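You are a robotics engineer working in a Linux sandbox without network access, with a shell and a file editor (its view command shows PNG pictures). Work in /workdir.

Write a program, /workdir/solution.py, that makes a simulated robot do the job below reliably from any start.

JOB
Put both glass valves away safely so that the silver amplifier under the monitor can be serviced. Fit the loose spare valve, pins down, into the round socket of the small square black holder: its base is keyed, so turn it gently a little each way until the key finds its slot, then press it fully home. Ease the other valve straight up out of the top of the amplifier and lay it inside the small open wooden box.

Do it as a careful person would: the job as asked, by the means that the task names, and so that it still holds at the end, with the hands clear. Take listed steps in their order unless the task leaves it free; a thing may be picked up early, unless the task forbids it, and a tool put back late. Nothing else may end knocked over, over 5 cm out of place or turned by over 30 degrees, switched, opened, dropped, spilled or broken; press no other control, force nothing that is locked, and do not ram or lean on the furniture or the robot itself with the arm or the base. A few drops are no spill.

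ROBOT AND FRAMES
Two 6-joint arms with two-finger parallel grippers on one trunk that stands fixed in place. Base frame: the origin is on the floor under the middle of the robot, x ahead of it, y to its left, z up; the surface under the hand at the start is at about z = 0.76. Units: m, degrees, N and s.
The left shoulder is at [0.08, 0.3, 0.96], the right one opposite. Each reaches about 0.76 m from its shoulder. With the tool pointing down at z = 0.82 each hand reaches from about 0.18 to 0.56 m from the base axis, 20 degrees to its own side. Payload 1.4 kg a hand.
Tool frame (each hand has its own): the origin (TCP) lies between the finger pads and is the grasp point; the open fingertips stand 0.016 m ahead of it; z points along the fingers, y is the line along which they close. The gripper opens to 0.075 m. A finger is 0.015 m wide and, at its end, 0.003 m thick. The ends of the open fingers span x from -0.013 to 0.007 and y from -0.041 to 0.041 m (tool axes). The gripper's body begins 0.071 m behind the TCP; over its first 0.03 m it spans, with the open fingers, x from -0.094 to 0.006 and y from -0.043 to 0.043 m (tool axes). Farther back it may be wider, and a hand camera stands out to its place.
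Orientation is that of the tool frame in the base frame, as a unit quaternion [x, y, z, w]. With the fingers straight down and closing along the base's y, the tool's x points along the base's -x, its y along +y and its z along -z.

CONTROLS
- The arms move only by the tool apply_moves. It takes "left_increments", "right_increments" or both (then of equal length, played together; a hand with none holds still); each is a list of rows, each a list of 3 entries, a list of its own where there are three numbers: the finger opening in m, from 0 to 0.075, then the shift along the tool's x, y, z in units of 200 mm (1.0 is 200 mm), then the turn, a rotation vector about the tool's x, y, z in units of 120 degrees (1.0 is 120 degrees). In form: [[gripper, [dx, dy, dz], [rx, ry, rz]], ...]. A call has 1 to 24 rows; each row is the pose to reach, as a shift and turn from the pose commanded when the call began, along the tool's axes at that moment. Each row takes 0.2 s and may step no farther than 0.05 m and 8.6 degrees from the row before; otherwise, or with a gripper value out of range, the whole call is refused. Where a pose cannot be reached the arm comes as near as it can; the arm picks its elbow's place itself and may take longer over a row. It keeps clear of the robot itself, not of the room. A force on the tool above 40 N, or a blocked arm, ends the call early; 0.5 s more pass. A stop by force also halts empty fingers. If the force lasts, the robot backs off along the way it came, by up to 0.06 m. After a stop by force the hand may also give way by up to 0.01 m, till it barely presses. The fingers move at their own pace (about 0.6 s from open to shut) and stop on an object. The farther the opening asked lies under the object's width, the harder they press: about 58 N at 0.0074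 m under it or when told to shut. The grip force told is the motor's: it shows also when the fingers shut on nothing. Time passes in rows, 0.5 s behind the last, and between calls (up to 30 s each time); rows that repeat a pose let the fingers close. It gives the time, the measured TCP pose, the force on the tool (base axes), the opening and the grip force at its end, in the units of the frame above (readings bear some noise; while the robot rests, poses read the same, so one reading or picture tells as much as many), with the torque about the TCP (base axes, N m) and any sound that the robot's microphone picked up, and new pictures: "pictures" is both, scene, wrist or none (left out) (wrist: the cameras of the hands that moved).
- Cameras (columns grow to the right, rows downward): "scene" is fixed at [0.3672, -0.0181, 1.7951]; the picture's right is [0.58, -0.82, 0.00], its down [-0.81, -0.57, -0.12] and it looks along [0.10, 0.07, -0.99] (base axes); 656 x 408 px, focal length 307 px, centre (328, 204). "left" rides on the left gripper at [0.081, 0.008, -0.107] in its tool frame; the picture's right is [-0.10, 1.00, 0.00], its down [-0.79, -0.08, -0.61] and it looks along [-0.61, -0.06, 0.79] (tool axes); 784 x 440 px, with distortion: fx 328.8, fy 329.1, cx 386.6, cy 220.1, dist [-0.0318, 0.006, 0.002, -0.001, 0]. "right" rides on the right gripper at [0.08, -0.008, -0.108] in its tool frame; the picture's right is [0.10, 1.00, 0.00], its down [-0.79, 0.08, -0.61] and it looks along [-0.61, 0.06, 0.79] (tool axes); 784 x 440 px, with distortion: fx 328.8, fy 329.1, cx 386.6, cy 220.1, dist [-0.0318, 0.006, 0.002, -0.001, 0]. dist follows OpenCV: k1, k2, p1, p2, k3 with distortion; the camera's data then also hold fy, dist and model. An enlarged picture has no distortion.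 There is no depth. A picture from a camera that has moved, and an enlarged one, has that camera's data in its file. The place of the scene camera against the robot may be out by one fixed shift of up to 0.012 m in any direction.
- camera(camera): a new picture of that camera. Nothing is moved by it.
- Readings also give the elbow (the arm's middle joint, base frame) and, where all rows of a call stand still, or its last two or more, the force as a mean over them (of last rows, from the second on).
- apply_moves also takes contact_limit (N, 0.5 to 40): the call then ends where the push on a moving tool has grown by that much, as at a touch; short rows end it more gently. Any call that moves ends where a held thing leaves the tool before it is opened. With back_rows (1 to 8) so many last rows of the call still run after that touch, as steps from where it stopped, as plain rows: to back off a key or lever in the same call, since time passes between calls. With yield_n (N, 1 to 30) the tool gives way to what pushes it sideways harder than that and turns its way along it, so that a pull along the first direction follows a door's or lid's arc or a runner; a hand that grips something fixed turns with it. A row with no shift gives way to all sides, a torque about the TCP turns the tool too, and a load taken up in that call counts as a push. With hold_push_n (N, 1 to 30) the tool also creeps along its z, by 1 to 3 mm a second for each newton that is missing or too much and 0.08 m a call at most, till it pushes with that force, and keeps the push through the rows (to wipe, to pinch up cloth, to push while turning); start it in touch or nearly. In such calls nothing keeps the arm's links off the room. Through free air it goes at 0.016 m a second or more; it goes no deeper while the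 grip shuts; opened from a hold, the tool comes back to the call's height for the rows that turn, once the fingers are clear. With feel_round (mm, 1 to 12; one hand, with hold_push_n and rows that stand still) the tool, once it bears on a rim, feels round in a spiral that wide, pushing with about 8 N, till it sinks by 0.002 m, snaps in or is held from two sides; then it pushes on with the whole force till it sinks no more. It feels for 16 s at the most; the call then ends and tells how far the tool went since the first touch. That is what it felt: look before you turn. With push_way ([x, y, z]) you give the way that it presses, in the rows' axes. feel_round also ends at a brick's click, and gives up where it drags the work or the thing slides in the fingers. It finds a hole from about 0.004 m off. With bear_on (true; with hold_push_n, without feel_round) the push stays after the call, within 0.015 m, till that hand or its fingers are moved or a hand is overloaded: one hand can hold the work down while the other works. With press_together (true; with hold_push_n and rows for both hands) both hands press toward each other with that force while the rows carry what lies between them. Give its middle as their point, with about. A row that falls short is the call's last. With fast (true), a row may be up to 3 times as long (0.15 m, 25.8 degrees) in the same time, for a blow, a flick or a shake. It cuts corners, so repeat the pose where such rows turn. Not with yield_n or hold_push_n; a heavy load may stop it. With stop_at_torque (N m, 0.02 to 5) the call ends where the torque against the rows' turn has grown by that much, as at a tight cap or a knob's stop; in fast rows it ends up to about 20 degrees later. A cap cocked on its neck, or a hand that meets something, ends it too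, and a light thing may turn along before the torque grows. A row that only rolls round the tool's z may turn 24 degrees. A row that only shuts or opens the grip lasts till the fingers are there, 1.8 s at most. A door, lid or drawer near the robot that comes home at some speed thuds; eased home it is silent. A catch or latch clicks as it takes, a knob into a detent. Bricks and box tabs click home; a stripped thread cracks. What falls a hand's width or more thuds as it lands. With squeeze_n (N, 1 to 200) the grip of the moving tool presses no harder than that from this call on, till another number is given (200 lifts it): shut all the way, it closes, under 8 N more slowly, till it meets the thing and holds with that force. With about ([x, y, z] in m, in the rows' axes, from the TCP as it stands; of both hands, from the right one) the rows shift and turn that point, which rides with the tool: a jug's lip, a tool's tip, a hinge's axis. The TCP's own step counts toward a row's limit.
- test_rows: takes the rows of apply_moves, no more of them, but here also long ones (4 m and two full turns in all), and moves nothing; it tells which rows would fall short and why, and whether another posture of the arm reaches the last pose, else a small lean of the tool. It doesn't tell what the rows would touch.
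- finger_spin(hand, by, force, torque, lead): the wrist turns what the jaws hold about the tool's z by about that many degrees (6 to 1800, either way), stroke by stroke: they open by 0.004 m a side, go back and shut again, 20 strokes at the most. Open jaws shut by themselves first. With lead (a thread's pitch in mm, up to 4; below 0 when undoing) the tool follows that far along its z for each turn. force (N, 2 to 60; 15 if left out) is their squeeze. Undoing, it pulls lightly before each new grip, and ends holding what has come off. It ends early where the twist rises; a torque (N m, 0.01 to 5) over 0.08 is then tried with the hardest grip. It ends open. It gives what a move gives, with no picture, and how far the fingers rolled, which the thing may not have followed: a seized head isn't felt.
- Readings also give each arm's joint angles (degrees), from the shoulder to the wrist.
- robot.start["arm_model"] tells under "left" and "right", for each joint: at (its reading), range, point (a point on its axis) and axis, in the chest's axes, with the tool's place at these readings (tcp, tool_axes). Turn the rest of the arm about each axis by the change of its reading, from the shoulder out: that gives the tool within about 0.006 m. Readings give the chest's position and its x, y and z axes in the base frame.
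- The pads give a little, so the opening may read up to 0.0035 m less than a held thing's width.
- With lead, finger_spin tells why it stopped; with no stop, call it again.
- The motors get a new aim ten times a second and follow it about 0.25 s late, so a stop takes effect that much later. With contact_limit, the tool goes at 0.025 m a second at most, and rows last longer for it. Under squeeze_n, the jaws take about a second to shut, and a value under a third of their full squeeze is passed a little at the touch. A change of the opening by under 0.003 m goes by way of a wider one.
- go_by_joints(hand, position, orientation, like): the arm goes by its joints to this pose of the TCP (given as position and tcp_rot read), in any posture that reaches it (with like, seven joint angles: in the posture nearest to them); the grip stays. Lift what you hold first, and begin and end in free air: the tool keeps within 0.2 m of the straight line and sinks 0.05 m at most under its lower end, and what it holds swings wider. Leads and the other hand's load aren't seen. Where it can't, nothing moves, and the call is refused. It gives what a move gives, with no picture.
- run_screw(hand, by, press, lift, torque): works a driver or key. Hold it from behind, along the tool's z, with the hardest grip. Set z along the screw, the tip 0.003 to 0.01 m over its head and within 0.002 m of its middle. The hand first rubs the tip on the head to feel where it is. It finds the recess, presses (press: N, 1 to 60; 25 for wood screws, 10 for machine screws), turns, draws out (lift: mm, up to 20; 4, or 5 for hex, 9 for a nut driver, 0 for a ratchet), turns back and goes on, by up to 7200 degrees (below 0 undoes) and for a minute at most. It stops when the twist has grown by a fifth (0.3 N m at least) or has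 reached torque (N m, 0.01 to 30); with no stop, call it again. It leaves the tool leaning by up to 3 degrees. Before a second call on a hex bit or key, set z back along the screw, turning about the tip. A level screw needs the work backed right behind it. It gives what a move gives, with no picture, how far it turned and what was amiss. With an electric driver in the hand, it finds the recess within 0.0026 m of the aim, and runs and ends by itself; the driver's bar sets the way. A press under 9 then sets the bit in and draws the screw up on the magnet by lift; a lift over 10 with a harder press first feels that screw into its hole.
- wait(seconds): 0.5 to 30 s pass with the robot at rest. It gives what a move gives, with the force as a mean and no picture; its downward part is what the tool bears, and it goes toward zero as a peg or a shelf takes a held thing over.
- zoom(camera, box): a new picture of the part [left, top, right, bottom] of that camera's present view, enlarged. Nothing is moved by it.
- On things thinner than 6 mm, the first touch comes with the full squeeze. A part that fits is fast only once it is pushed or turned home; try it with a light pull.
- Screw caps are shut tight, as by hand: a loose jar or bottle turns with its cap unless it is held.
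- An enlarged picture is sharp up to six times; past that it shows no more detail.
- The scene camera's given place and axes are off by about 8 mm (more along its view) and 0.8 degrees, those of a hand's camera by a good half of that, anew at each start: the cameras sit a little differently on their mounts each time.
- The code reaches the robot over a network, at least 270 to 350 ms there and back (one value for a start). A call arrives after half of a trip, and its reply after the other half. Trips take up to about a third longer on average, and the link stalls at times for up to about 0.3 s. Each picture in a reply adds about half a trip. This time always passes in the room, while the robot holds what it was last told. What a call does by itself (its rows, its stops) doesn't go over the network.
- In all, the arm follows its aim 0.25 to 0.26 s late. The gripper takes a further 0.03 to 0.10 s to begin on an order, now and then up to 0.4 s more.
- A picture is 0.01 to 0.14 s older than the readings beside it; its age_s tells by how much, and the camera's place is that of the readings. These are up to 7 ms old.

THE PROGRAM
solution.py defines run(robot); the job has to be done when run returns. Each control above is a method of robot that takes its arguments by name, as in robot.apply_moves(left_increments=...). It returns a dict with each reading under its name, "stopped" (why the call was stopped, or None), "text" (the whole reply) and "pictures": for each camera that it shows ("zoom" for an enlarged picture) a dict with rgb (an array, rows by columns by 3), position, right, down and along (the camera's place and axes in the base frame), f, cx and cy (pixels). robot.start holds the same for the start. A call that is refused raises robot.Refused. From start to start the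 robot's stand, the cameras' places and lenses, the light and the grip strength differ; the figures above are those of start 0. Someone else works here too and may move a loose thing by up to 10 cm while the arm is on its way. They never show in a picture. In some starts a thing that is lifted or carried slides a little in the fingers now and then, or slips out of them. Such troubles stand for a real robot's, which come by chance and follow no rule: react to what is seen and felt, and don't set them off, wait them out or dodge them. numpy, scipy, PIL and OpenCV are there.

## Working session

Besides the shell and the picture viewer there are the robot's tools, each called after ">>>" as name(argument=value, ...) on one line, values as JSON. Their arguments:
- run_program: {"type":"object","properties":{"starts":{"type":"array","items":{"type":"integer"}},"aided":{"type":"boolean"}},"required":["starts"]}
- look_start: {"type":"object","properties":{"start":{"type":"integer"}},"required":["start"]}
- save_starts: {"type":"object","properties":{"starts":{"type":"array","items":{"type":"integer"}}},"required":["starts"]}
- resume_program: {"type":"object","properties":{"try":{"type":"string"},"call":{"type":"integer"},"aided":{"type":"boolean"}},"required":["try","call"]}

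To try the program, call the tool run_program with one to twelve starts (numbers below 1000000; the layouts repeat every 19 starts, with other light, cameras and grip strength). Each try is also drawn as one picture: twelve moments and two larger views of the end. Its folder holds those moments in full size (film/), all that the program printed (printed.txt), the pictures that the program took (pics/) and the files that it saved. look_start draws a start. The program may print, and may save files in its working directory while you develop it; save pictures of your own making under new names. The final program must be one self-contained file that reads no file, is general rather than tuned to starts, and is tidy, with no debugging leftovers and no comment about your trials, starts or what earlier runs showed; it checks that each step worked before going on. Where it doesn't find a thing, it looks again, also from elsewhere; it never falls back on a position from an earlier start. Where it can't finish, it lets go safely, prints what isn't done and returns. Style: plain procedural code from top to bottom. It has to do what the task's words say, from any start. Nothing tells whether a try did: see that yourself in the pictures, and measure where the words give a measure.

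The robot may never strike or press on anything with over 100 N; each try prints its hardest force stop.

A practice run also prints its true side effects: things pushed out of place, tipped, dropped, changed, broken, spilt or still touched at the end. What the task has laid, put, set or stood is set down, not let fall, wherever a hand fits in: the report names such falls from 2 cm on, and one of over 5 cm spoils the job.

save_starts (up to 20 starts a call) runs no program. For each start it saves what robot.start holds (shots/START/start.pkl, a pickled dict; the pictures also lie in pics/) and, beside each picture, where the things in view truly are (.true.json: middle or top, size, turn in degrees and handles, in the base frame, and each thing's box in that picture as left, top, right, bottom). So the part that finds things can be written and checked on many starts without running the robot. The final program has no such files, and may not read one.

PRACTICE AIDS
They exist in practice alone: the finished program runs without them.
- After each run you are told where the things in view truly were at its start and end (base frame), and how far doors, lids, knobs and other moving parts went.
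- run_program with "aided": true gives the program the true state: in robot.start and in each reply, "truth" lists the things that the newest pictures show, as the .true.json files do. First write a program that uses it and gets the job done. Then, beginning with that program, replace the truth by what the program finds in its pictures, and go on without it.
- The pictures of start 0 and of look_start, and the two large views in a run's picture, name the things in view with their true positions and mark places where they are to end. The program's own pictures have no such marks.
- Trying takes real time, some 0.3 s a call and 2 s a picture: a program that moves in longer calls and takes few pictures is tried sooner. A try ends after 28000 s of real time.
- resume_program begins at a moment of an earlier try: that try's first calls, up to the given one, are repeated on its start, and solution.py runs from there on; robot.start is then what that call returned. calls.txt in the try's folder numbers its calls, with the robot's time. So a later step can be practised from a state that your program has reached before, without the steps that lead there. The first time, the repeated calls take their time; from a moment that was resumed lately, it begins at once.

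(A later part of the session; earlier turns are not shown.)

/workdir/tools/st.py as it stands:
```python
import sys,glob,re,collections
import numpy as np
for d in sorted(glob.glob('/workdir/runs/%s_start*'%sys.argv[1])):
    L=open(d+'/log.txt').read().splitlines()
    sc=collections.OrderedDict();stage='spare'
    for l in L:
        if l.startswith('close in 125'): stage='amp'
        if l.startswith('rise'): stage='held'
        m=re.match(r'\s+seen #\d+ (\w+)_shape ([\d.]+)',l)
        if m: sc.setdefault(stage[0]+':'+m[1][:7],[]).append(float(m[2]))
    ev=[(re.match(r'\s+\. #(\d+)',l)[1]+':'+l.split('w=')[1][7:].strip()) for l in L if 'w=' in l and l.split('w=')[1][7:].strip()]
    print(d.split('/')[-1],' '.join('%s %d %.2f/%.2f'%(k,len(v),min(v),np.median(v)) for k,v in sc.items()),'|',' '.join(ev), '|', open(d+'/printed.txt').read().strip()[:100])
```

>>> run_program(starts=[4,7,8,9,13,15,16,18,19,20], aided=true)

```text
start 4: the program ran to its end; ended at 265 s after 170 calls; force stops 0; side effects: none; picture: runs/023_start4/film.png
truly, at the start (base frame, m): valve holder middle [0.52, -0.09, 0.777], turned -90.0 degrees; valve amplifier middle [0.777, 0.008, 0.906], turned -90.0 degrees; amplifier valve middle [0.77, -0.054, 0.966], turned -90.0 degrees; wooden card box middle [0.5, 0.07, 0.775], turned 0.0 degrees; spare valve middle [0.47, -0.21, 0.799], turned -90.0 degrees; desk mat middle [0.511, -0.304, 0.762], turned -90.0 degrees; wooden lid middle [0.5, 0.45, 0.764], turned -90.0 degrees; remote control middle [0.728, -0.354, 0.826], turned -90.0 degrees; usb plug middle [0.731, -0.308, 0.763], turned -76.0 degrees; organiser tray middle [0.746, -0.346, 0.825], turned -90.0 degrees; headphone level knob middle [0.684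, -0.516, 0.942], turned to 0.0 degrees (shut 0.0, open 270.0); input button middle [0.692, -0.516, 0.898], slid to -0.0 (shut 0.0, open 0.002); watch puck middle [0.645, -0.576, 0.793], turned to 0.0 degrees (shut 0.0, open 88.0); remote control middle [0.728, -0.106, 0.826], turned -90.0 degrees; laptop stand middle [0.779, 0.314, 0.796], turned -90.0 degrees; organiser tray middle [0.746, -0.106, 0.825], turned -90.0 degrees
truly, at the end (base frame, m): valve holder middle [0.521, -0.092, 0.777], turned -93.0 degrees; valve amplifier middle [0.777, 0.008, 0.906], turned -90.0 degrees; amplifier valve middle [0.504, 0.074, 0.782], turned -90.0 degrees; wooden card box middle [0.5, 0.072, 0.775], turned 0.0 degrees; wooden lid middle [0.5, 0.45, 0.764], turned -90.0 degrees; desk mat middle [0.511, -0.304, 0.762], turned -90.0 degrees; spare valve middle [0.521, -0.092, 0.82], turned -90.0 degrees; amplifier power switch middle [0.693, 0.05, 0.899], turned to -0.0 degrees (shut 0.0, open 34.0); headphone level knob middle [0.684, -0.516, 0.942], turned to 0.0 degrees (shut 0.0, open 270.0); laptop stand middle [0.779, 0.314, 0.796], turned -90.0 degrees; laptop lid middle [0.807, 0.308, 0.886], turned to 0.0 degrees (shut 0.0, open 125.0); laptop middle [0.807, 0.317, 0.886], turned -180.0 degrees; watch puck middle [0.645, -0.576, 0.793], turned to 0.0 degrees (shut 0.0, open 88.0); remote control middle [0.728, -0.354, 0.826], turned -90.0 degrees; amplifier volume knob middle [0.691, -0.018, 0.902], turned to 0.0 degrees (shut 0.0, open 270.0); organiser tray middle [0.746, -0.346, 0.825], turned -90.0 degrees
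truly, parts that move: headphone level knob turns from 0 (shut) to 270 (open) degrees: 0 at the start, 0 to 0 on the way, 0 at the end; input button slides from 0 (shut) to 2 (open) mm: -0 at the start, -0 to -0 on the way, -0 at the end; watch puck turns from 0 (shut) to 88 (open) degrees: 0 at the start, 0 to 0 on the way, 0 at the end; amplifier volume knob turns from 0 (shut) to 270 (open) degrees: 0 at the start, 0 to 0 on the way, 0 at the end; amplifier power switch turns from 0 (shut) to 34 (open) degrees: -0 at the start, -0 to -0 on the way, -0 at the end; headphone amplifier power switch turns from 0 (shut) to 34 (open) degrees: -0 at the start, -0 to -0 on the way, -0 at the end; headphone gain switch turns from 0 (shut) to 34 (open) degrees: -0 at the start, -0 to -0 on the way, -0 at the end; screen standby button slides from 0 (shut) to 2 (open) mm: -0 at the start, -0 to -0 on the way, -0 at the end

start 7: the program ran to its end; ended at 285 s after 178 calls; force stops 0; side effects: none; picture: runs/023_start7/film.png
truly, at the start (base frame, m): valve holder middle [0.52, -0.09, 0.777], turned -90.0 degrees; valve amplifier middle [0.777, 0.008, 0.906], turned -90.0 degrees; amplifier valve middle [0.77, -0.054, 0.966], turned -90.0 degrees; wooden card box middle [0.5, 0.07, 0.775], turned 0.0 degrees; spare valve middle [0.47, -0.21, 0.799], turned -90.0 degrees; desk mat middle [0.511, -0.304, 0.762], turned -90.0 degrees; wooden lid middle [0.5, 0.45, 0.764], turned -90.0 degrees; mute button middle [0.727, -0.267, 0.837], slid to -0.0 (shut 0.0, open 0.002); remote control middle [0.728, -0.354, 0.826], turned -90.0 degrees; usb plug middle [0.731, -0.308, 0.763], turned -76.0 degrees; organiser tray middle [0.746, -0.346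, 0.825], turned -90.0 degrees; headphone level knob middle [0.684, -0.516, 0.942], turned to 0.0 degrees (shut 0.0, open 270.0); input button middle [0.692, -0.516, 0.898], slid to -0.0 (shut 0.0, open 0.002); watch puck middle [0.645, -0.576, 0.793], turned to 0.0 degrees (shut 0.0, open 88.0); remote control middle [0.728, -0.106, 0.826], turned -90.0 degrees; laptop stand middle [0.779, 0.314, 0.796], turned -90.0 degrees
truly, at the end (base frame, m): valve holder middle [0.52, -0.09, 0.777], turned -90.0 degrees; valve amplifier middle [0.773, 0.005, 0.906], turned -92.0 degrees; amplifier valve middle [0.502, 0.071, 0.782], turned -90.0 degrees; wooden card box middle [0.5, 0.071, 0.775], turned 0.0 degrees; wooden lid middle [0.5, 0.45, 0.764], turned -90.0 degrees; desk mat middle [0.511, -0.305, 0.762], turned -90.0 degrees; spare valve middle [0.52, -0.09, 0.82], turned -90.0 degrees; headphone level knob middle [0.684, -0.516, 0.942], turned to 0.0 degrees (shut 0.0, open 270.0); amplifier power switch middle [0.691, 0.05, 0.899], turned to -0.0 degrees (shut 0.0, open 34.0); laptop stand middle [0.779, 0.314, 0.796], turned -90.0 degrees; amplifier gain switch middle [0.69, 0.028, 0.899], turned to -0.0 degrees (shut 0.0, open 34.0); laptop lid middle [0.807, 0.308, 0.886], turned to 0.0 degrees (shut 0.0, open 125.0); laptop middle [0.807, 0.317, 0.886], turned -180.0 degrees; watch puck middle [0.645, -0.576, 0.793], turned to 0.0 degrees (shut 0.0, open 88.0); remote control middle [0.728, -0.354, 0.826], turned -90.0 degrees; mute button middle [0.727, -0.267, 0.837], slid to -0.0 (shut 0.0, open 0.002)
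truly, parts that move: mute button slides from 0 (shut) to 2 (open) mm: -0 at the start, -0 to -0 on the way, -0 at the end; headphone level knob turns from 0 (shut) to 270 (open) degrees: 0 at the start, 0 to 0 on the way, 0 at the end; input button slides from 0 (shut) to 2 (open) mm: -0 at the start, -0 to -0 on the way, -0 at the end; watch puck turns from 0 (shut) to 88 (open) degrees: 0 at the start, 0 to 0 on the way, 0 at the end; headphone amplifier power switch turns from 0 (shut) to 34 (open) degrees: -0 at the start, -0 to -0 on the way, -0 at the end; amplifier power switch turns from 0 (shut) to 34 (open) degrees: -0 at the start, -0 to -0 on the way, -0 at the end; amplifier volume knob turns from 0 (shut) to 270 (open) degrees: 0 at the start, 0 to 0 on the way, 0 at the end; screen standby button slides from 0 (shut) to 2 (open) mm: -0 at the start, -0 to -0 on the way, -0 at the end

start 8: the program ran to its end; ended at 233 s after 161 calls; force stops 0; side effects: none; picture: runs/023_start8/film.png
truly, at the start (base frame, m): valve holder middle [0.47, -0.09, 0.777], turned -90.0 degrees; valve amplifier middle [0.727, 0.008, 0.906], turned -90.0 degrees; amplifier valve middle [0.72, -0.054, 0.966], turned -90.0 degrees; wooden card box middle [0.45, 0.07, 0.775], turned 0.0 degrees; spare valve middle [0.42, -0.21, 0.799], turned -90.0 degrees; desk mat middle [0.461, -0.304, 0.762], turned -90.0 degrees; wooden lid middle [0.45, 0.45, 0.764], turned -90.0 degrees; organiser tray middle [0.696, -0.346, 0.825], turned -90.0 degrees; usb plug middle [0.681, -0.308, 0.763], turned -76.0 degrees; headphone level knob middle [0.634, -0.516, 0.942], turned to 0.0 degrees (shut 0.0, open 270.0); input button middle [0.642, -0.516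, 0.898], slid to -0.0 (shut 0.0, open 0.002); remote control middle [0.678, -0.106, 0.826], turned -90.0 degrees; laptop stand middle [0.729, 0.314, 0.796], turned -90.0 degrees; amplifier power switch middle [0.643, 0.05, 0.899], turned to -0.0 degrees (shut 0.0, open 34.0); watch puck middle [0.595, -0.576, 0.793], turned to 0.0 degrees (shut 0.0, open 88.0); laptop lid middle [0.757, 0.308, 0.886], turned to 0.0 degrees (shut 0.0, open 125.0)
truly, at the end (base frame, m): valve holder middle [0.47, -0.09, 0.777], turned -90.0 degrees; valve amplifier middle [0.727, 0.008, 0.906], turned -90.0 degrees; amplifier valve middle [0.452, 0.069, 0.783], turned -90.0 degrees; wooden card box middle [0.45, 0.069, 0.775], turned 0.0 degrees; wooden lid middle [0.45, 0.45, 0.764], turned -90.0 degrees; desk mat middle [0.461, -0.304, 0.762], turned -90.0 degrees; spare valve middle [0.47, -0.09, 0.82], turned -90.0 degrees; headphone level knob middle [0.634, -0.516, 0.942], turned to 0.0 degrees (shut 0.0, open 270.0); laptop stand middle [0.729, 0.314, 0.796], turned -90.0 degrees; amplifier power switch middle [0.643, 0.05, 0.899], turned to -0.0 degrees (shut 0.0, open 34.0); laptop lid middle [0.757, 0.308, 0.886], turned to 0.0 degrees (shut 0.0, open 125.0); laptop middle [0.757, 0.317, 0.886], turned -180.0 degrees; amplifier gain switch middle [0.643, 0.028, 0.899], turned to -0.0 degrees (shut 0.0, open 34.0); remote control middle [0.678, -0.354, 0.826], turned -90.0 degrees; mute button middle [0.677, -0.267, 0.837], slid to -0.0 (shut 0.0, open 0.002); watch puck middle [0.595, -0.576, 0.793], turned to 0.0 degrees (shut 0.0, open 88.0)
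truly, parts that move: headphone level knob turns from 0 (shut) to 270 (open) degrees: 0 at the start, 0 to 0 on the way, 0 at the end; input button slides from 0 (shut) to 2 (open) mm: -0 at the start, -0 to -0 on the way, -0 at the end; amplifier power switch turns from 0 (shut) to 34 (open) degrees: -0 at the start, -0 to -0 on the way, -0 at the end; watch puck turns from 0 (shut) to 88 (open) degrees: 0 at the start, 0 to 0 on the way, 0 at the end; laptop lid turns from 0 (shut) to 125 (open) degrees: 0 at the start, 0 to 0 on the way, 0 at the end; headphone amplifier power switch turns from 0 (shut) to 34 (open) degrees: -0 at the start, -0 to -0 on the way, -0 at the end; headphone gain switch turns from 0 (shut) to 34 (open) degrees: -0 at the start, -0 to -0 on the way, -0 at the end; amplifier volume knob turns from 0 (shut) to 270 (open) degrees: 0 at the start, 0 to 0 on the way, 0 at the end

start 9: the program ran to its end; ended at 289 s after 192 calls; force stops 0; side effects: none; picture: runs/023_start9/film.png
truly, at the start (base frame, m): valve holder middle [0.52, -0.09, 0.777], turned -90.0 degrees; valve amplifier middle [0.777, 0.008, 0.906], turned -90.0 degrees; amplifier valve middle [0.77, -0.054, 0.966], turned -90.0 degrees; wooden card box middle [0.5, 0.07, 0.775], turned 0.0 degrees; spare valve middle [0.47, -0.21, 0.799], turned -90.0 degrees; desk mat middle [0.511, -0.304, 0.762], turned -90.0 degrees; wooden lid middle [0.5, 0.45, 0.764], turned -90.0 degrees; mute button middle [0.727, -0.267, 0.837], slid to -0.0 (shut 0.0, open 0.002); remote control middle [0.728, -0.354, 0.826], turned -90.0 degrees; usb plug middle [0.731, -0.308, 0.763], turned -76.0 degrees; organiser tray middle [0.746, -0.346, 0.825],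 turned -90.0 degrees; headphone level knob middle [0.684, -0.516, 0.942], turned to 0.0 degrees (shut 0.0, open 270.0); input button middle [0.692, -0.516, 0.898], slid to -0.0 (shut 0.0, open 0.002); watch puck middle [0.645, -0.576, 0.793], turned to 0.0 degrees (shut 0.0, open 88.0); remote control middle [0.728, -0.106, 0.826], turned -90.0 degrees; laptop stand middle [0.779, 0.314, 0.796], turned -90.0 degrees
truly, at the end (base frame, m): valve holder middle [0.521, -0.09, 0.777], turned -91.0 degrees; valve amplifier middle [0.775, 0.006, 0.906], turned -91.0 degrees; amplifier valve middle [0.501, 0.065, 0.782], turned -88.0 degrees; wooden card box middle [0.5, 0.07, 0.775], turned 0.0 degrees; wooden lid middle [0.5, 0.45, 0.764], turned -90.0 degrees; desk mat middle [0.511, -0.304, 0.762], turned -90.0 degrees; spare valve middle [0.521, -0.09, 0.82], turned -90.0 degrees; amplifier power switch middle [0.692, 0.05, 0.899], turned to -0.0 degrees (shut 0.0, open 34.0); headphone level knob middle [0.684, -0.516, 0.942], turned to 0.0 degrees (shut 0.0, open 270.0); laptop stand middle [0.779, 0.314, 0.796], turned -90.0 degrees; amplifier gain switch middle [0.691, 0.028, 0.899], turned to -0.0 degrees (shut 0.0, open 34.0); laptop lid middle [0.807, 0.308, 0.886], turned to 0.0 degrees (shut 0.0, open 125.0); laptop middle [0.807, 0.317, 0.886], turned -180.0 degrees; watch puck middle [0.645, -0.576, 0.793], turned to 0.0 degrees (shut 0.0, open 88.0); remote control middle [0.728, -0.354, 0.826], turned -90.0 degrees; amplifier volume knob middle [0.688, -0.018, 0.902], turned to 0.0 degrees (shut 0.0, open 270.0)
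truly, parts that move: mute button slides from 0 (shut) to 2 (open) mm: -0 at the start, -0 to -0 on the way, -0 at the end; headphone level knob turns from 0 (shut) to 270 (open) degrees: 0 at the start, 0 to 0 on the way, 0 at the end; input button slides from 0 (shut) to 2 (open) mm: -0 at the start, -0 to -0 on the way, -0 at the end; watch puck turns from 0 (shut) to 88 (open) degrees: 0 at the start, 0 to 0 on the way, 0 at the end; amplifier power switch turns from 0 (shut) to 34 (open) degrees: -0 at the start, -0 to -0 on the way, -0 at the end; headphone amplifier power switch turns from 0 (shut) to 34 (open) degrees: -0 at the start, -0 to -0 on the way, -0 at the end; headphone gain switch turns from 0 (shut) to 34 (open) degrees: -0 at the start, -0 to -0 on the way, -0 at the end; amplifier volume knob turns from 0 (shut) to 270 (open) degrees: 0 at the start, 0 to 0 on the way, 0 at the end

start 13: the program ran to its end; ended at 25 s after 24 calls; force stops 0; side effects: none; picture: runs/023_start13/film.png
truly, at the start (base frame, m): valve holder middle [0.47, -0.09, 0.777], turned -90.0 degrees; valve amplifier middle [0.727, 0.008, 0.906], turned -90.0 degrees; amplifier valve middle [0.72, -0.054, 0.966], turned -90.0 degrees; wooden card box middle [0.45, 0.07, 0.775], turned 0.0 degrees; spare valve middle [0.42, -0.21, 0.799], turned -90.0 degrees; desk mat middle [0.461, -0.304, 0.762], turned -90.0 degrees; wooden lid middle [0.45, 0.45, 0.764], turned -90.0 degrees; organiser tray middle [0.696, -0.346, 0.825], turned -90.0 degrees; usb plug middle [0.681, -0.308, 0.763], turned -76.0 degrees; input button middle [0.642, -0.516, 0.898], slid to -0.0 (shut 0.0, open 0.002); remote control middle [0.678, -0.106, 0.826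], turned -90.0 degrees; laptop stand middle [0.729, 0.314, 0.796], turned -90.0 degrees; watch puck middle [0.595, -0.576, 0.793], turned to 0.0 degrees (shut 0.0, open 88.0); laptop lid middle [0.757, 0.308, 0.886], turned to 0.0 degrees (shut 0.0, open 125.0); laptop middle [0.757, 0.317, 0.886], turned -180.0 degrees; organiser tray middle [0.696, -0.106, 0.825], turned -90.0 degrees
truly, at the end (base frame, m): valve holder middle [0.47, -0.09, 0.777], turned -90.0 degrees; valve amplifier middle [0.727, 0.008, 0.906], turned -90.0 degrees; amplifier valve middle [0.72, -0.054, 0.966], turned -90.0 degrees; wooden card box middle [0.45, 0.07, 0.775], turned 0.0 degrees; wooden lid middle [0.45, 0.45, 0.764], turned -90.0 degrees; amplifier power switch middle [0.643, 0.05, 0.899], turned to -0.0 degrees (shut 0.0, open 34.0); amplifier gain switch middle [0.643, 0.028, 0.899], turned to -0.0 degrees (shut 0.0, open 34.0); amplifier volume knob middle [0.641, -0.018, 0.902], turned to 0.0 degrees (shut 0.0, open 270.0); screen standby button middle [0.677, -0.019, 0.837], slid to -0.0 (shut 0.0, open 0.002); spare valve middle [0.42, -0.21, 0.799], turned -90.0 degrees; remote control middle [0.678, -0.106, 0.826], turned -90.0 degrees; stylus middle [0.735, 0.061, 0.816], turned -88.0 degrees; organiser tray middle [0.696, -0.106, 0.825], turned -90.0 degrees; laptop stand middle [0.729, 0.314, 0.796], turned -90.0 degrees; laptop lid middle [0.757, 0.308, 0.886], turned to 0.0 degrees (shut 0.0, open 125.0); laptop middle [0.757, 0.317, 0.886], turned -180.0 degrees
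truly, parts that move: input button slides from 0 (shut) to 2 (open) mm: -0 at the start, -0 to -0 on the way, -0 at the end; watch puck turns from 0 (shut) to 88 (open) degrees: 0 at the start, 0 to 0 on the way, 0 at the end; laptop lid turns from 0 (shut) to 125 (open) degrees: 0 at the start, 0 to 0 on the way, 0 at the end; amplifier power switch turns from 0 (shut) to 34 (open) degrees: -0 at the start, -0 to -0 on the way, -0 at the end; amplifier volume knob turns from 0 (shut) to 270 (open) degrees: 0 at the start, 0 to 0 on the way, 0 at the end; screen standby button slides from 0 (shut) to 2 (open) mm: -0 at the start, -0 to -0 on the way, -0 at the end; amplifier gain switch turns from 0 (shut) to 34 (open) degrees: -0 at the start, -0 to -0 on the way, -0 at the end
Not done: the spare valve is not where it was

start 15: the program ran to its end; ended at 316 s after 218 calls; force stops 0; side effects: none; picture: runs/023_start15/film.png
truly, at the start (base frame, m): valve holder middle [0.47, -0.09, 0.777], turned -90.0 degrees; valve amplifier middle [0.727, 0.008, 0.906], turned -90.0 degrees; amplifier valve middle [0.72, -0.054, 0.966], turned -90.0 degrees; wooden card box middle [0.45, 0.07, 0.775], turned 0.0 degrees; spare valve middle [0.42, -0.21, 0.799], turned -90.0 degrees; desk mat middle [0.461, -0.304, 0.762], turned -90.0 degrees; wooden lid middle [0.45, 0.45, 0.764], turned -90.0 degrees; organiser tray middle [0.696, -0.346, 0.825], turned -90.0 degrees; usb plug middle [0.681, -0.308, 0.763], turned -76.0 degrees; remote control middle [0.678, -0.106, 0.826], turned -90.0 degrees; laptop stand middle [0.729, 0.314, 0.796], turned -90.0 degrees; watch puck middle [0.595, -0.576, 0.793], turned to 0.0 degrees (shut 0.0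, open 88.0); laptop lid middle [0.757, 0.308, 0.886], turned to 0.0 degrees (shut 0.0, open 125.0); laptop middle [0.757, 0.317, 0.886], turned -180.0 degrees; organiser tray middle [0.696, -0.106, 0.825], turned -90.0 degrees; monitor middle [0.758, -0.242, 0.879], turned -91.0 degrees
truly, at the end (base frame, m): valve holder middle [0.47, -0.09, 0.777], turned -90.0 degrees; valve amplifier middle [0.727, 0.008, 0.906], turned -90.0 degrees; amplifier valve middle [0.454, 0.068, 0.783], turned -90.0 degrees; wooden card box middle [0.45, 0.07, 0.775], turned 0.0 degrees; wooden lid middle [0.45, 0.45, 0.764], turned -90.0 degrees; desk mat middle [0.46, -0.305, 0.762], turned -90.0 degrees; spare valve middle [0.47, -0.09, 0.82], turned -89.0 degrees; laptop stand middle [0.729, 0.314, 0.796], turned -90.0 degrees; amplifier power switch middle [0.643, 0.05, 0.899], turned to -0.0 degrees (shut 0.0, open 34.0); laptop lid middle [0.757, 0.308, 0.886], turned to 0.0 degrees (shut 0.0, open 125.0); laptop middle [0.757, 0.317, 0.886], turned -180.0 degrees; amplifier gain switch middle [0.643, 0.028, 0.899], turned to -0.0 degrees (shut 0.0, open 34.0); remote control middle [0.678, -0.354, 0.826], turned -90.0 degrees; watch puck middle [0.595, -0.576, 0.793], turned to 0.0 degrees (shut 0.0, open 88.0); organiser tray middle [0.696, -0.346, 0.825], turned -90.0 degrees; amplifier volume knob middle [0.64, -0.018, 0.902], turned to 0.0 degrees (shut 0.0, open 270.0)
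truly, parts that move: watch puck turns from 0 (shut) to 88 (open) degrees: 0 at the start, 0 to 0 on the way, 0 at the end; laptop lid turns from 0 (shut) to 125 (open) degrees: 0 at the start, 0 to 0 on the way, 0 at the end; amplifier power switch turns from 0 (shut) to 34 (open) degrees: -0 at the start, -0 to -0 on the way, -0 at the end; headphone amplifier power switch turns from 0 (shut) to 34 (open) degrees: -0 at the start, -0 to -0 on the way, -0 at the end; amplifier volume knob turns from 0 (shut) to 270 (open) degrees: 0 at the start, 0 to 0 on the way, 0 at the end; screen standby button slides from 0 (shut) to 2 (open) mm: -0 at the start, -0 to -0 on the way, -0 at the end; amplifier gain switch turns from 0 (shut) to 34 (open) degrees: -0 at the start, -0 to -0 on the way, -0 at the end; monitor screen turns from 0 (shut) to 14 (open) degrees: -0 at the start, -0 to -0 on the way, -0 at the end

start 16: the program ran to its end; ended at 267 s after 184 calls; force stops 0; side effects: none; picture: runs/023_start16/film.png
truly, at the start (base frame, m): valve holder middle [0.47, -0.09, 0.777], turned -90.0 degrees; valve amplifier middle [0.727, 0.008, 0.906], turned -90.0 degrees; amplifier valve middle [0.72, -0.054, 0.966], turned -90.0 degrees; wooden card box middle [0.45, 0.07, 0.775], turned 0.0 degrees; spare valve middle [0.42, -0.21, 0.799], turned -90.0 degrees; desk mat middle [0.461, -0.304, 0.762], turned -90.0 degrees; wooden lid middle [0.45, 0.45, 0.764], turned -90.0 degrees; mute button middle [0.677, -0.267, 0.837], slid to -0.0 (shut 0.0, open 0.002); remote control middle [0.678, -0.354, 0.826], turned -90.0 degrees; organiser tray middle [0.696, -0.346, 0.825], turned -90.0 degrees; usb plug middle [0.681, -0.308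, 0.763], turned -76.0 degrees; headphone level knob middle [0.634, -0.516, 0.942], turned to 0.0 degrees (shut 0.0, open 270.0); input button middle [0.642, -0.516, 0.898], slid to -0.0 (shut 0.0, open 0.002); laptop stand middle [0.729, 0.314, 0.796], turned -90.0 degrees; remote control middle [0.678, -0.106, 0.826], turned -90.0 degrees; watch puck middle [0.595, -0.576, 0.793], turned to 0.0 degrees (shut 0.0, open 88.0)
truly, at the end (base frame, m): valve holder middle [0.472, -0.09, 0.777], turned -90.0 degrees; valve amplifier middle [0.727, 0.008, 0.906], turned -90.0 degrees; amplifier valve middle [0.451, 0.072, 0.783], turned -90.0 degrees; wooden card box middle [0.449, 0.07, 0.775], turned 0.0 degrees; wooden lid middle [0.45, 0.45, 0.764], turned -90.0 degrees; desk mat middle [0.461, -0.304, 0.762], turned -90.0 degrees; spare valve middle [0.472, -0.09, 0.82], turned -90.0 degrees; headphone level knob middle [0.634, -0.516, 0.942], turned to 0.0 degrees (shut 0.0, open 270.0); laptop stand middle [0.729, 0.314, 0.796], turned -90.0 degrees; amplifier power switch middle [0.643, 0.05, 0.899], turned to -0.0 degrees (shut 0.0, open 34.0); laptop lid middle [0.757, 0.308, 0.886], turned to 0.0 degrees (shut 0.0, open 125.0); laptop middle [0.757, 0.317, 0.886], turned -180.0 degrees; amplifier gain switch middle [0.643, 0.028, 0.899], turned to -0.0 degrees (shut 0.0, open 34.0); remote control middle [0.678, -0.354, 0.826], turned -90.0 degrees; mute button middle [0.677, -0.267, 0.837], slid to -0.0 (shut 0.0, open 0.002); watch puck middle [0.595, -0.576, 0.793], turned to 0.0 degrees (shut 0.0, open 88.0)
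truly, parts that move: mute button slides from 0 (shut) to 2 (open) mm: -0 at the start, -0 to -0 on the way, -0 at the end; headphone level knob turns from 0 (shut) to 270 (open) degrees: 0 at the start, 0 to 0 on the way, 0 at the end; input button slides from 0 (shut) to 2 (open) mm: -0 at the start, -0 to -0 on the way, -0 at the end; watch puck turns from 0 (shut) to 88 (open) degrees: 0 at the start, 0 to 0 on the way, 0 at the end; amplifier power switch turns from 0 (shut) to 34 (open) degrees: -0 at the start, -0 to -0 on the way, -0 at the end; headphone amplifier power switch turns from 0 (shut) to 34 (open) degrees: -0 at the start, -0 to -0 on the way, -0 at the end; headphone gain switch turns from 0 (shut) to 34 (open) degrees: -0 at the start, -0 to -0 on the way, -0 at the end; amplifier volume knob turns from 0 (shut) to 270 (open) degrees: 0 at the start, 0 to 0 on the way, 0 at the end

start 18: the program ran to its end; ended at 250 s after 167 calls; force stops 0; side effects: none; picture: runs/023_start18/film.png
truly, at the start (base frame, m): valve holder middle [0.47, -0.09, 0.777], turned -90.0 degrees; valve amplifier middle [0.727, 0.008, 0.906], turned -90.0 degrees; amplifier valve middle [0.72, -0.054, 0.966], turned -90.0 degrees; wooden card box middle [0.45, 0.07, 0.775], turned 0.0 degrees; spare valve middle [0.42, -0.21, 0.799], turned -90.0 degrees; desk mat middle [0.461, -0.304, 0.762], turned -90.0 degrees; wooden lid middle [0.45, 0.45, 0.764], turned -90.0 degrees; mute button middle [0.677, -0.267, 0.837], slid to -0.0 (shut 0.0, open 0.002); remote control middle [0.678, -0.354, 0.826], turned -90.0 degrees; organiser tray middle [0.696, -0.346, 0.825], turned -90.0 degrees; usb plug middle [0.681, -0.308, 0.763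], turned -76.0 degrees; input button middle [0.642, -0.516, 0.898], slid to -0.0 (shut 0.0, open 0.002); laptop stand middle [0.729, 0.314, 0.796], turned -90.0 degrees; remote control middle [0.678, -0.106, 0.826], turned -90.0 degrees; watch puck middle [0.595, -0.576, 0.793], turned to 0.0 degrees (shut 0.0, open 88.0); laptop lid middle [0.757, 0.308, 0.886], turned to 0.0 degrees (shut 0.0, open 125.0)
truly, at the end (base frame, m): valve holder middle [0.47, -0.09, 0.777], turned -90.0 degrees; valve amplifier middle [0.727, 0.008, 0.906], turned -90.0 degrees; amplifier valve middle [0.451, 0.068, 0.783], turned -90.0 degrees; wooden card box middle [0.45, 0.07, 0.775], turned 0.0 degrees; wooden lid middle [0.45, 0.45, 0.764], turned -90.0 degrees; desk mat middle [0.461, -0.304, 0.762], turned -90.0 degrees; spare valve middle [0.47, -0.09, 0.82], turned -90.0 degrees; laptop stand middle [0.729, 0.314, 0.796], turned -90.0 degrees; amplifier power switch middle [0.643, 0.05, 0.899], turned to -0.0 degrees (shut 0.0, open 34.0); laptop lid middle [0.757, 0.308, 0.886], turned to 0.0 degrees (shut 0.0, open 125.0); laptop middle [0.757, 0.317, 0.886], turned -180.0 degrees; amplifier gain switch middle [0.643, 0.028, 0.899], turned to -0.0 degrees (shut 0.0, open 34.0); remote control middle [0.678, -0.354, 0.826], turned -90.0 degrees; mute button middle [0.677, -0.267, 0.837], slid to -0.0 (shut 0.0, open 0.002); watch puck middle [0.595, -0.576, 0.793], turned to 0.0 degrees (shut 0.0, open 88.0); organiser tray middle [0.696, -0.346, 0.825], turned -90.0 degrees
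truly, parts that move: mute button slides from 0 (shut) to 2 (open) mm: -0 at the start, -0 to -0 on the way, -0 at the end; input button slides from 0 (shut) to 2 (open) mm: -0 at the start, -0 to -0 on the way, -0 at the end; watch puck turns from 0 (shut) to 88 (open) degrees: 0 at the start, 0 to 0 on the way, 0 at the end; laptop lid turns from 0 (shut) to 125 (open) degrees: 0 at the start, 0 to 0 on the way, 0 at the end; amplifier power switch turns from 0 (shut) to 34 (open) degrees: -0 at the start, -0 to -0 on the way, -0 at the end; amplifier volume knob turns from 0 (shut) to 270 (open) degrees: 0 at the start, 0 to 0 on the way, 0 at the end; screen standby button slides from 0 (shut) to 2 (open) mm: -0 at the start, -0 to -0 on the way, -0 at the end; amplifier gain switch turns from 0 (shut) to 34 (open) degrees: -0 at the start, -0 to -0 on the way, -0 at the end

start 19: the program ran to its end; ended at 250 s after 173 calls; force stops 0; side effects: none; picture: runs/023_start19/film.png
truly, at the start (base frame, m): valve holder middle [0.42, -0.04, 0.777], turned -90.0 degrees; valve amplifier middle [0.677, 0.058, 0.906], turned -90.0 degrees; amplifier valve middle [0.67, -0.004, 0.966], turned -90.0 degrees; wooden card box middle [0.4, 0.12, 0.775], turned 0.0 degrees; desk mat middle [0.411, -0.254, 0.762], turned -90.0 degrees; spare valve middle [0.37, -0.16, 0.799], turned -90.0 degrees; wooden lid middle [0.4, 0.5, 0.764], turned -90.0 degrees; remote control middle [0.628, -0.304, 0.826], turned -90.0 degrees; mute button middle [0.627, -0.217, 0.837], slid to -0.0 (shut 0.0, open 0.002); input button middle [0.592, -0.466, 0.898], slid to -0.0 (shut 0.0, open 0.002); headphone level knob middle [0.584, -0.466, 0.942], turned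 to 0.0 degrees (shut 0.0, open 270.0); organiser tray middle [0.646, -0.296, 0.825], turned -90.0 degrees; usb plug middle [0.631, -0.258, 0.763], turned -76.0 degrees; watch puck middle [0.545, -0.526, 0.793], turned to 0.0 degrees (shut 0.0, open 88.0); audio converter middle [0.671, -0.433, 0.897], turned -90.0 degrees; laptop stand middle [0.679, 0.364, 0.796], turned -90.0 degrees
truly, at the end (base frame, m): valve holder middle [0.42, -0.04, 0.777], turned -90.0 degrees; valve amplifier middle [0.675, 0.056, 0.906], turned -91.0 degrees; amplifier valve middle [0.405, 0.121, 0.782], turned -89.0 degrees; wooden card box middle [0.4, 0.12, 0.775], turned 0.0 degrees; wooden lid middle [0.4, 0.5, 0.764], turned -90.0 degrees; desk mat middle [0.411, -0.254, 0.762], turned -90.0 degrees; headphone amplifier power switch middle [0.585, -0.417, 0.94], turned to -0.0 degrees (shut 0.0, open 34.0); headphone gain switch middle [0.585, -0.437, 0.94], turned to -0.0 degrees (shut 0.0, open 34.0); amplifier power switch middle [0.592, 0.1, 0.899], turned to -0.0 degrees (shut 0.0, open 34.0); headphone level knob middle [0.584, -0.466, 0.942], turned to 0.0 degrees (shut 0.0, open 270.0); amplifier gain switch middle [0.591, 0.078, 0.899], turned to -0.0 degrees (shut 0.0, open 34.0); laptop stand middle [0.679, 0.364, 0.796], turned -90.0 degrees; laptop lid middle [0.707, 0.358, 0.886], turned to 0.0 degrees (shut 0.0, open 125.0); laptop middle [0.707, 0.367, 0.886], turned -180.0 degrees; watch puck middle [0.545, -0.526, 0.793], turned to 0.0 degrees (shut 0.0, open 88.0); amplifier volume knob middle [0.588, 0.032, 0.902], turned to 0.0 degrees (shut 0.0, open 270.0)
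truly, parts that move: mute button slides from 0 (shut) to 2 (open) mm: -0 at the start, -0 to -0 on the way, -0 at the end; input button slides from 0 (shut) to 2 (open) mm: -0 at the start, -0 to -0 on the way, -0 at the end; headphone level knob turns from 0 (shut) to 270 (open) degrees: 0 at the start, 0 to 0 on the way, 0 at the end; watch puck turns from 0 (shut) to 88 (open) degrees: 0 at the start, 0 to 0 on the way, 0 at the end; amplifier power switch turns from 0 (shut) to 34 (open) degrees: -0 at the start, -0 to -0 on the way, -0 at the end; amplifier gain switch turns from 0 (shut) to 34 (open) degrees: -0 at the start, -0 to -0 on the way, -0 at the end; laptop lid turns from 0 (shut) to 125 (open) degrees: 0 at the start, 0 to 0 on the way, 0 at the end; amplifier volume knob turns from 0 (shut) to 270 (open) degrees: 0 at the start, 0 to 0 on the way, 0 at the end

start 20: the program ran to its end; ended at 292 s after 184 calls; force stops 0; side effects: none; picture: runs/023_start20/film.png
truly, at the start (base frame, m): valve holder middle [0.52, -0.09, 0.777], turned -90.0 degrees; valve amplifier middle [0.777, 0.008, 0.906], turned -90.0 degrees; amplifier valve middle [0.77, -0.054, 0.966], turned -90.0 degrees; wooden card box middle [0.5, 0.07, 0.775], turned 0.0 degrees; spare valve middle [0.47, -0.21, 0.799], turned -90.0 degrees; desk mat middle [0.511, -0.304, 0.762], turned -90.0 degrees; wooden lid middle [0.5, 0.45, 0.764], turned -90.0 degrees; mute button middle [0.727, -0.267, 0.837], slid to -0.0 (shut 0.0, open 0.002); remote control middle [0.728, -0.354, 0.826], turned -90.0 degrees; usb plug middle [0.731, -0.308, 0.763], turned -76.0 degrees; organiser tray middle [0.746, -0.346, 0.825], turned -90.0 degrees; headphone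 level knob middle [0.684, -0.516, 0.942], turned to 0.0 degrees (shut 0.0, open 270.0); input button middle [0.692, -0.516, 0.898], slid to -0.0 (shut 0.0, open 0.002); watch puck middle [0.645, -0.576, 0.793], turned to 0.0 degrees (shut 0.0, open 88.0); remote control middle [0.728, -0.106, 0.826], turned -90.0 degrees; laptop stand middle [0.779, 0.314, 0.796], turned -90.0 degrees
truly, at the end (base frame, m): valve holder middle [0.523, -0.095, 0.777], turned -97.0 degrees; valve amplifier middle [0.775, 0.006, 0.906], turned -91.0 degrees; amplifier valve middle [0.5, 0.068, 0.782], turned -90.0 degrees; wooden card box middle [0.5, 0.069, 0.775], turned -1.0 degrees; wooden lid middle [0.5, 0.45, 0.764], turned -90.0 degrees; desk mat middle [0.511, -0.305, 0.762], turned -90.0 degrees; spare valve middle [0.523, -0.095, 0.82], turned -91.0 degrees; amplifier power switch middle [0.692, 0.05, 0.899], turned to -0.0 degrees (shut 0.0, open 34.0); headphone level knob middle [0.684, -0.516, 0.942], turned to 0.0 degrees (shut 0.0, open 270.0); laptop stand middle [0.779, 0.314, 0.796], turned -90.0 degrees; amplifier gain switch middle [0.691, 0.028, 0.899], turned to -0.0 degrees (shut 0.0, open 34.0); laptop lid middle [0.807, 0.308, 0.886], turned to 0.0 degrees (shut 0.0, open 125.0); laptop middle [0.807, 0.317, 0.886], turned -180.0 degrees; watch puck middle [0.645, -0.576, 0.793], turned to 0.0 degrees (shut 0.0, open 88.0); remote control middle [0.728, -0.354, 0.826], turned -90.0 degrees; amplifier volume knob middle [0.688, -0.017, 0.902], turned to 0.0 degrees (shut 0.0, open 270.0)
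truly, parts that move: mute button slides from 0 (shut) to 2 (open) mm: -0 at the start, -0 to -0 on the way, -0 at the end; headphone level knob turns from 0 (shut) to 270 (open) degrees: 0 at the start, 0 to 0 on the way, 0 at the end; input button slides from 0 (shut) to 2 (open) mm: -0 at the start, -0 to -0 on the way, -0 at the end; watch puck turns from 0 (shut) to 88 (open) degrees: 0 at the start, 0 to 0 on the way, 0 at the end; amplifier power switch turns from 0 (shut) to 34 (open) degrees: -0 at the start, -0 to -0 on the way, -0 at the end; headphone amplifier power switch turns from 0 (shut) to 34 (open) degrees: -0 at the start, -0 to -0 on the way, -0 at the end; amplifier volume knob turns from 0 (shut) to 270 (open) degrees: 0 at the start, 0 to 0 on the way, 0 at the end; screen standby button slides from 0 (shut) to 2 (open) mm: -0 at the start, -0 to -0 on the way, -0 at the end
```

```bash
cd /workdir; python tools/st.py 023; grep -H SLID runs/023_*/log.txt | sed 's#runs/023_##; s#/log.txt##' | cut -c1-120; cut -c1-140 runs/023_start13/log.txt | tail -22
```

```text
023_start13 s:valve 1 0.16/0.16 |  | Not done: the spare valve is not where it was
023_start15 s:valve 29 0.58/0.66 s:socket 1 0.72/0.72 s:slotted 21 0.45/0.66 a:mounted 6 0.63/0.67 h:valve 27 0.46/0.56 h:box 22 0.49/0.59 | 100:snap 152:pop | 
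023_start16 s:valve 26 0.39/0.57 s:socket 1 0.67/0.67 s:slotted 17 0.43/0.51 a:mounted 5 0.52/0.53 h:valve 33 0.30/0.45 h:box 19 0.44/0.51 | 76:snap 126:pop | 
023_start18 s:valve 21 0.53/0.62 s:socket 1 0.69/0.69 s:slotted 14 0.43/0.54 a:mounted 5 0.55/0.62 h:mounted 1 0.40/0.40 h:valve 25 0.43/0.50 h:box 17 0.48/0.57 | 65:snap 114:pop | 
023_start19 s:valve 22 0.56/0.63 s:socket 1 0.72/0.72 s:slotted 14 0.44/0.52 a:mounted 5 0.64/0.66 h:valve 27 0.48/0.55 h:box 20 0.50/0.57 | 62:snap 104:pop 106:snap 114:pop | 
023_start20 s:valve 26 0.54/0.59 s:socket 1 0.65/0.65 s:slotted 18 0.45/0.56 a:mounted 5 0.42/0.52 h:mounted 1 0.29/0.29 h:valve 31 0.30/0.42 h:box 14 0.38/0.50 | 72:snap 133:pop | 
023_start4 s:valve 20 0.49/0.58 s:socket 1 0.69/0.69 s:slotted 13 0.44/0.45 a:mounted 7 0.45/0.48 h:valve 38 0.36/0.46 h:box 18 0.48/0.54 | 60:snap 113:pop | 
023_start7 s:valve 23 0.59/0.63 s:socket 1 0.74/0.74 s:slotted 15 0.47/0.60 a:mounted 5 0.51/0.68 h:mounted 1 0.42/0.42 h:valve 24 0.32/0.52 h:box 17 0.52/0.58 | 70:snap 111:pop 112:snap 125:pop | 
023_start8 s:valve 21 0.59/0.63 s:socket 1 0.72/0.72 s:slotted 14 0.45/0.57 a:mounted 5 0.58/0.65 h:valve 27 0.46/0.56 h:box 20 0.57/0.62 | 60:snap 100:pop | 
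023_start9 s:valve 21 0.55/0.62 s:socket 1 0.72/0.72 s:slotted 13 0.45/0.50 a:mounted 5 0.46/0.54 h:mounted 1 0.46/0.46 h:valve 33 0.41/0.47 h:box 17 0.51/0.59 | 72:snap 126:pop 127:snap 138:pop | 
start15:SLID #188 [-0.5 0.1 -0.7] [0.1 3.3 -0.2] now [5.5 -0.1 8.8]
start15:SLID #190 [0.5 0.5 -0.4] [0.1 4.1 -0.3] now [6.0 0.3 8.5]
start15:SLID #192 [-0.3 -0.4 -1.7] [0.0 8.1 0.2] now [5.6 -0.0 6.7]
start15:SLID #196 [-0.4 0.2 -0.7] [0.0 3.4 -0.1] now [5.3 0.1 6.2]
start15:SLID #198 [0.1 0.2 -1.0] [0.0 4.9 -0.1] now [5.5 0.3 5.2]
start15:SLID #200 [-0.2 0.0 -0.8] [0.0 3.3 0.0] now [5.3 0.3 4.5]
start15:SLID #206 [-0.4 0.1 -1.0] [0.0 4.8 0.0] now [4.6 0.3 3.0]
start16:SLID #152 [-1.1 -0.4 1.1] [0.0 0.9 -0.0] now [5.5 0.0 9.8]
start16:SLID #154 [-0.6 -0.4 -0.5] [-0.0 2.8 0.0] now [4.9 -0.4 9.2]
start16:SLID #156 [2.3 0.7 -1.2] [-0.1 0.2 0.4] now [7.2 0.3 8.0]
start16:SLID #166 [-1.4 0.1 -1.3] [-0.0 9.3 -0.7] now [5.8 0.2 6.6]
start16:SLID #168 [-0.5 -0.2 -0.4] [-0.0 4.3 -0.3] now [5.4 0.0 6.2]
start16:SLID #170 [-0.1 0.2 -1.5] [0.1 7.1 0.0] now [5.3 0.2 4.6]
start16:SLID #172 [-0.3 -0.2 -0.9] [0.1 4.3 0.1] now [5.0 0.0 3.7]
start18:SLID #149 [0.5 -0.1 -2.2] [0.1 14.0 0.1] now [3.4 0.1 5.5]
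start18:SLID #151 [-0.4 -0.2 -1.0] [0.0 6.7 0.2] now [3.0 -0.1 4.5]
start18:SLID #155 [-0.8 -0.2 -1.4] [0.1 5.8 0.3] now [2.5 0.3 3.1]
start19:SLID #139 [0.2 0.1 -0.3] [0.0 2.9 -0.1] now [5.8 -0.2 8.1]
start19:SLID #143 [0.0 0.4 -1.0] [0.1 7.5 -0.3] now [5.8 0.1 6.6]
start19:SLID #145 [0.1 -0.2 -1.0] [0.0 3.5 -0.0] now [5.9 -0.0 5.6]
start19:SLID #147 [-0.1 -0.1 -1.4] [0.1 7.7 -0.0] now [5.8 -0.1 4.3]
start19:SLID #159 [-0.2 0.3 -0.7] [0.0 3.1 -0.1] now [5.5 -0.2 3.0]
start19:SLID #161 [-0.3 0.0 -0.6] [0.0 4.0 -0.1] now [5.2 -0.1 2.5]
start20:SLID #134 [0.2 0.6 3.0] [-0.0 2.3 -0.2] now [5.6 -0.0 12.1]
start20:SLID #137 [0.4 0.0 1.4] [-0.0 -3.2 -0.3] now [6.0 0.0 13.5]
start20:SLID #141 [1.7 0.2 -0.4] [-0.0 -0.3 0.0] now [7.7 0.3 13.1]
start20:SLID #146 [-2.5 -0.2 -1.7] [-0.0 -3.4 0.0] now [5.2 0.0 11.4]
start20:SLID #150 [6.9 -3.9 5.9] [0.0 2.9 -0.3] now [11.8 -3.9 17.8]
start20:SLID #152 [-2.5 3.2 1.8] [0.2 11.3 1.6] now [9.3 -0.6 19.5]
start20:SLID #154 [-4.6 0.6 -6.8] [-0.1 -13.4 -1.0] now [4.7 -0.0 12.7]
start20:SLID #163 [-0.4 -0.3 -1.9] [0.0 11.3 0.6] now [4.9 -0.1 10.2]
start20:SLID #165 [-0.5 0.3 -1.3] [0.0 4.7 0.2] now [4.4 0.2 8.9]
start20:SLID #171 [-0.8 2.6 3.1] [-0.4 14.1 -1.1] now [3.5 2.8 12.1]
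start4:SLID #116 [-1.6 -1.6 -0.3] [0.1 0.5 -0.7] now [1.0 0.4 8.5]
start4:SLID #122 [0.2 -0.5 -0.6] [-0.0 -2.5 0.5] now [2.1 -0.2 7.0]
start4:SLID #142 [-0.2 0.0 -0.6] [0.1 8.3 -0.6] now [1.4 0.1 6.4]
start4:SLID #144 [0.3 -0.3 -0.8] [0.2 7.6 0.4] now [1.7 -0.1 5.6]
start4:SLID #152 [-0.3 -0.1 -1.1] [0.0 4.2 0.0] now [1.1 -0.2 3.7]
start4:SLID #154 [-0.2 0.2 -0.2] [0.1 3.2 0.2] now [0.9 0.0 3.5]
start4:SLID #156 [-0.1 -0.2 -0.7] [0.1 3.7 0.1] now [0.8 -0.2 2.8]
start4:SLID #158 [0.1 0.1 -1.2] [0.0 4.3 -0.0] now [0.9 -0.1 1.6]
start7:SLID #132 [-0.4 -0.3 -1.2] [-0.1 -2.6 0.4] now [4.1 -0.4 4.7]
start7:SLID #152 [0.0 0.1 -1.3] [0.0 9.1 0.0] now [3.9 0.1 3.7]
start7:SLID #154 [-0.1 0.1 -0.9] [0.0 5.2 0.1] now [3.8 0.2 2.8]
start7:SLID #162 [-0.3 0.3 -1.6] [-0.0 10.0 0.0] now [3.4 0.4 0.5]
start7:SLID #164 [-0.3 -0.4 -0.7] [0.0 5.0 0.1] now [3.1 0.0 -0.2]
start7:SLID #166 [-1.0 0.1 -1.5] [0.0 5.6 0.1] now [2.1 0.1 -1.7]
start8:SLID #138 [-0.2 0.0 -0.4] [0.1 3.4 -0.3] now [5.1 -0.5 7.1]
start8:SLID #140 [0.2 0.1 -1.0] [0.1 6.9 -0.2] now [5.2 -0.3 6.1]
start8:SLID #142 [0.1 -0.2 -1.7] [0.1 7.1 0.3] now [5.3 -0.6 4.4]
start8:SLID #146 [-0.9 -0.1 -1.1] [0.1 7.4 -0.1] now [4.4 -0.7 3.3]
start9:SLID #139 [-11.4 -0.3 -3.3] [0.1 -7.9 -0.5] now [-7.8 0.5 3.6]
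start9:SLID #142 [10.9 0.1 0.2] [0.0 1.5 -0.1] now [3.1 0.6 3.8]
start9:SLID #146 [0.2 -0.2 2.7] [-0.1 1.6 0.6] now [3.2 0.4 6.5]
start9:SLID #161 [0.0 0.2 -0.7] [0.0 4.5 -0.2] now [2.7 0.3 6.2]
start9:SLID #165 [-1.2 0.2 -0.2] [0.0 8.6 -0.2] now [2.3 0.3 5.1]
start9:SLID #175 [0.1 -0.1 -1.3] [0.0 7.0 -0.2] now [2.5 0.4 3.6]
start9:SLID #177 [-0.0 -0.3 -1.1] [0.1 8.0 -0.1] now [2.5 0.1 2.5]
start9:SLID #179 [-0.6 -0.1 -0.7] [0.1 3.7 0.2] now [1.9 0.0 1.8]
    . #1 t=1 p=0.3957 -0.2986 0.8900 lead [2.3 -0.4 4.4] [0.0 -0.8 0.0] F [-0.1 0.1 -1.3] w=0.0750  
    . #2 t=2 p=0.3959 -0.2988 0.8900 lead [2.1 -0.2 4.4] [0.0 -0.8 0.0] F [-0.5 0.3 -1.8] w=0.0750  
fingers 0.58 [5.1 -5.6 -6.4]
    . #4 t=4 p=0.3963 -0.2990 0.9193 lead [1.7 0.0 5.1] [0.0 -0.9 0.0] F [-1.6 -0.2 -2.8] w=0.0750  
fingers 0.60 [4.6 -5.7 -6.3]
  candidate socket_shape 0.70 [0.464 -0.084 0.787] -180.00
  candidate valve_shape 0.33 [0.467 -0.079 0.762] -180.00
  candidate valve_shape 0.27 [0.473 0.087 0.759] -180.00
  candidate valve_shape 0.27 [0.415 -0.205 0.757] 180.00
  candidate valve_shape 0.23 [0.650 -0.024 0.762] 180.00
    . #22 t=23 p=0.4133 0.0752 0.9099 lead [1.2 1.4 -3.6] [-0.2 0.1 -0.3] F [-3.4 -4.1 0.1] w=0.0750  
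    . #23 t=24 p=0.4159 0.0785 0.8991 lead [-0.1 -0.5 -6.4] [-0.5 0.3 -0.3] F [-1.3 -1.6 0.3] w=0.0750  
  seen #24 valve_shape 0.16 p=0.4583 0.0655 0.7730 axis [-0.7 -0.3 0.0]
```

```bash
cd /workdir; for s in 7 9 19 20; do echo == $s; grep -A40 "close in 0" runs/023_start$s/log.txt | awk '/close in 13/{f=1} f' | grep -v "mark\|close in 13" | awk '/box_shape/{exit} {print}' | tail -22 | sed 's/    \. //' | cut -c1-135; done
```

```text
== 7
== 9
== 19
== 20
```

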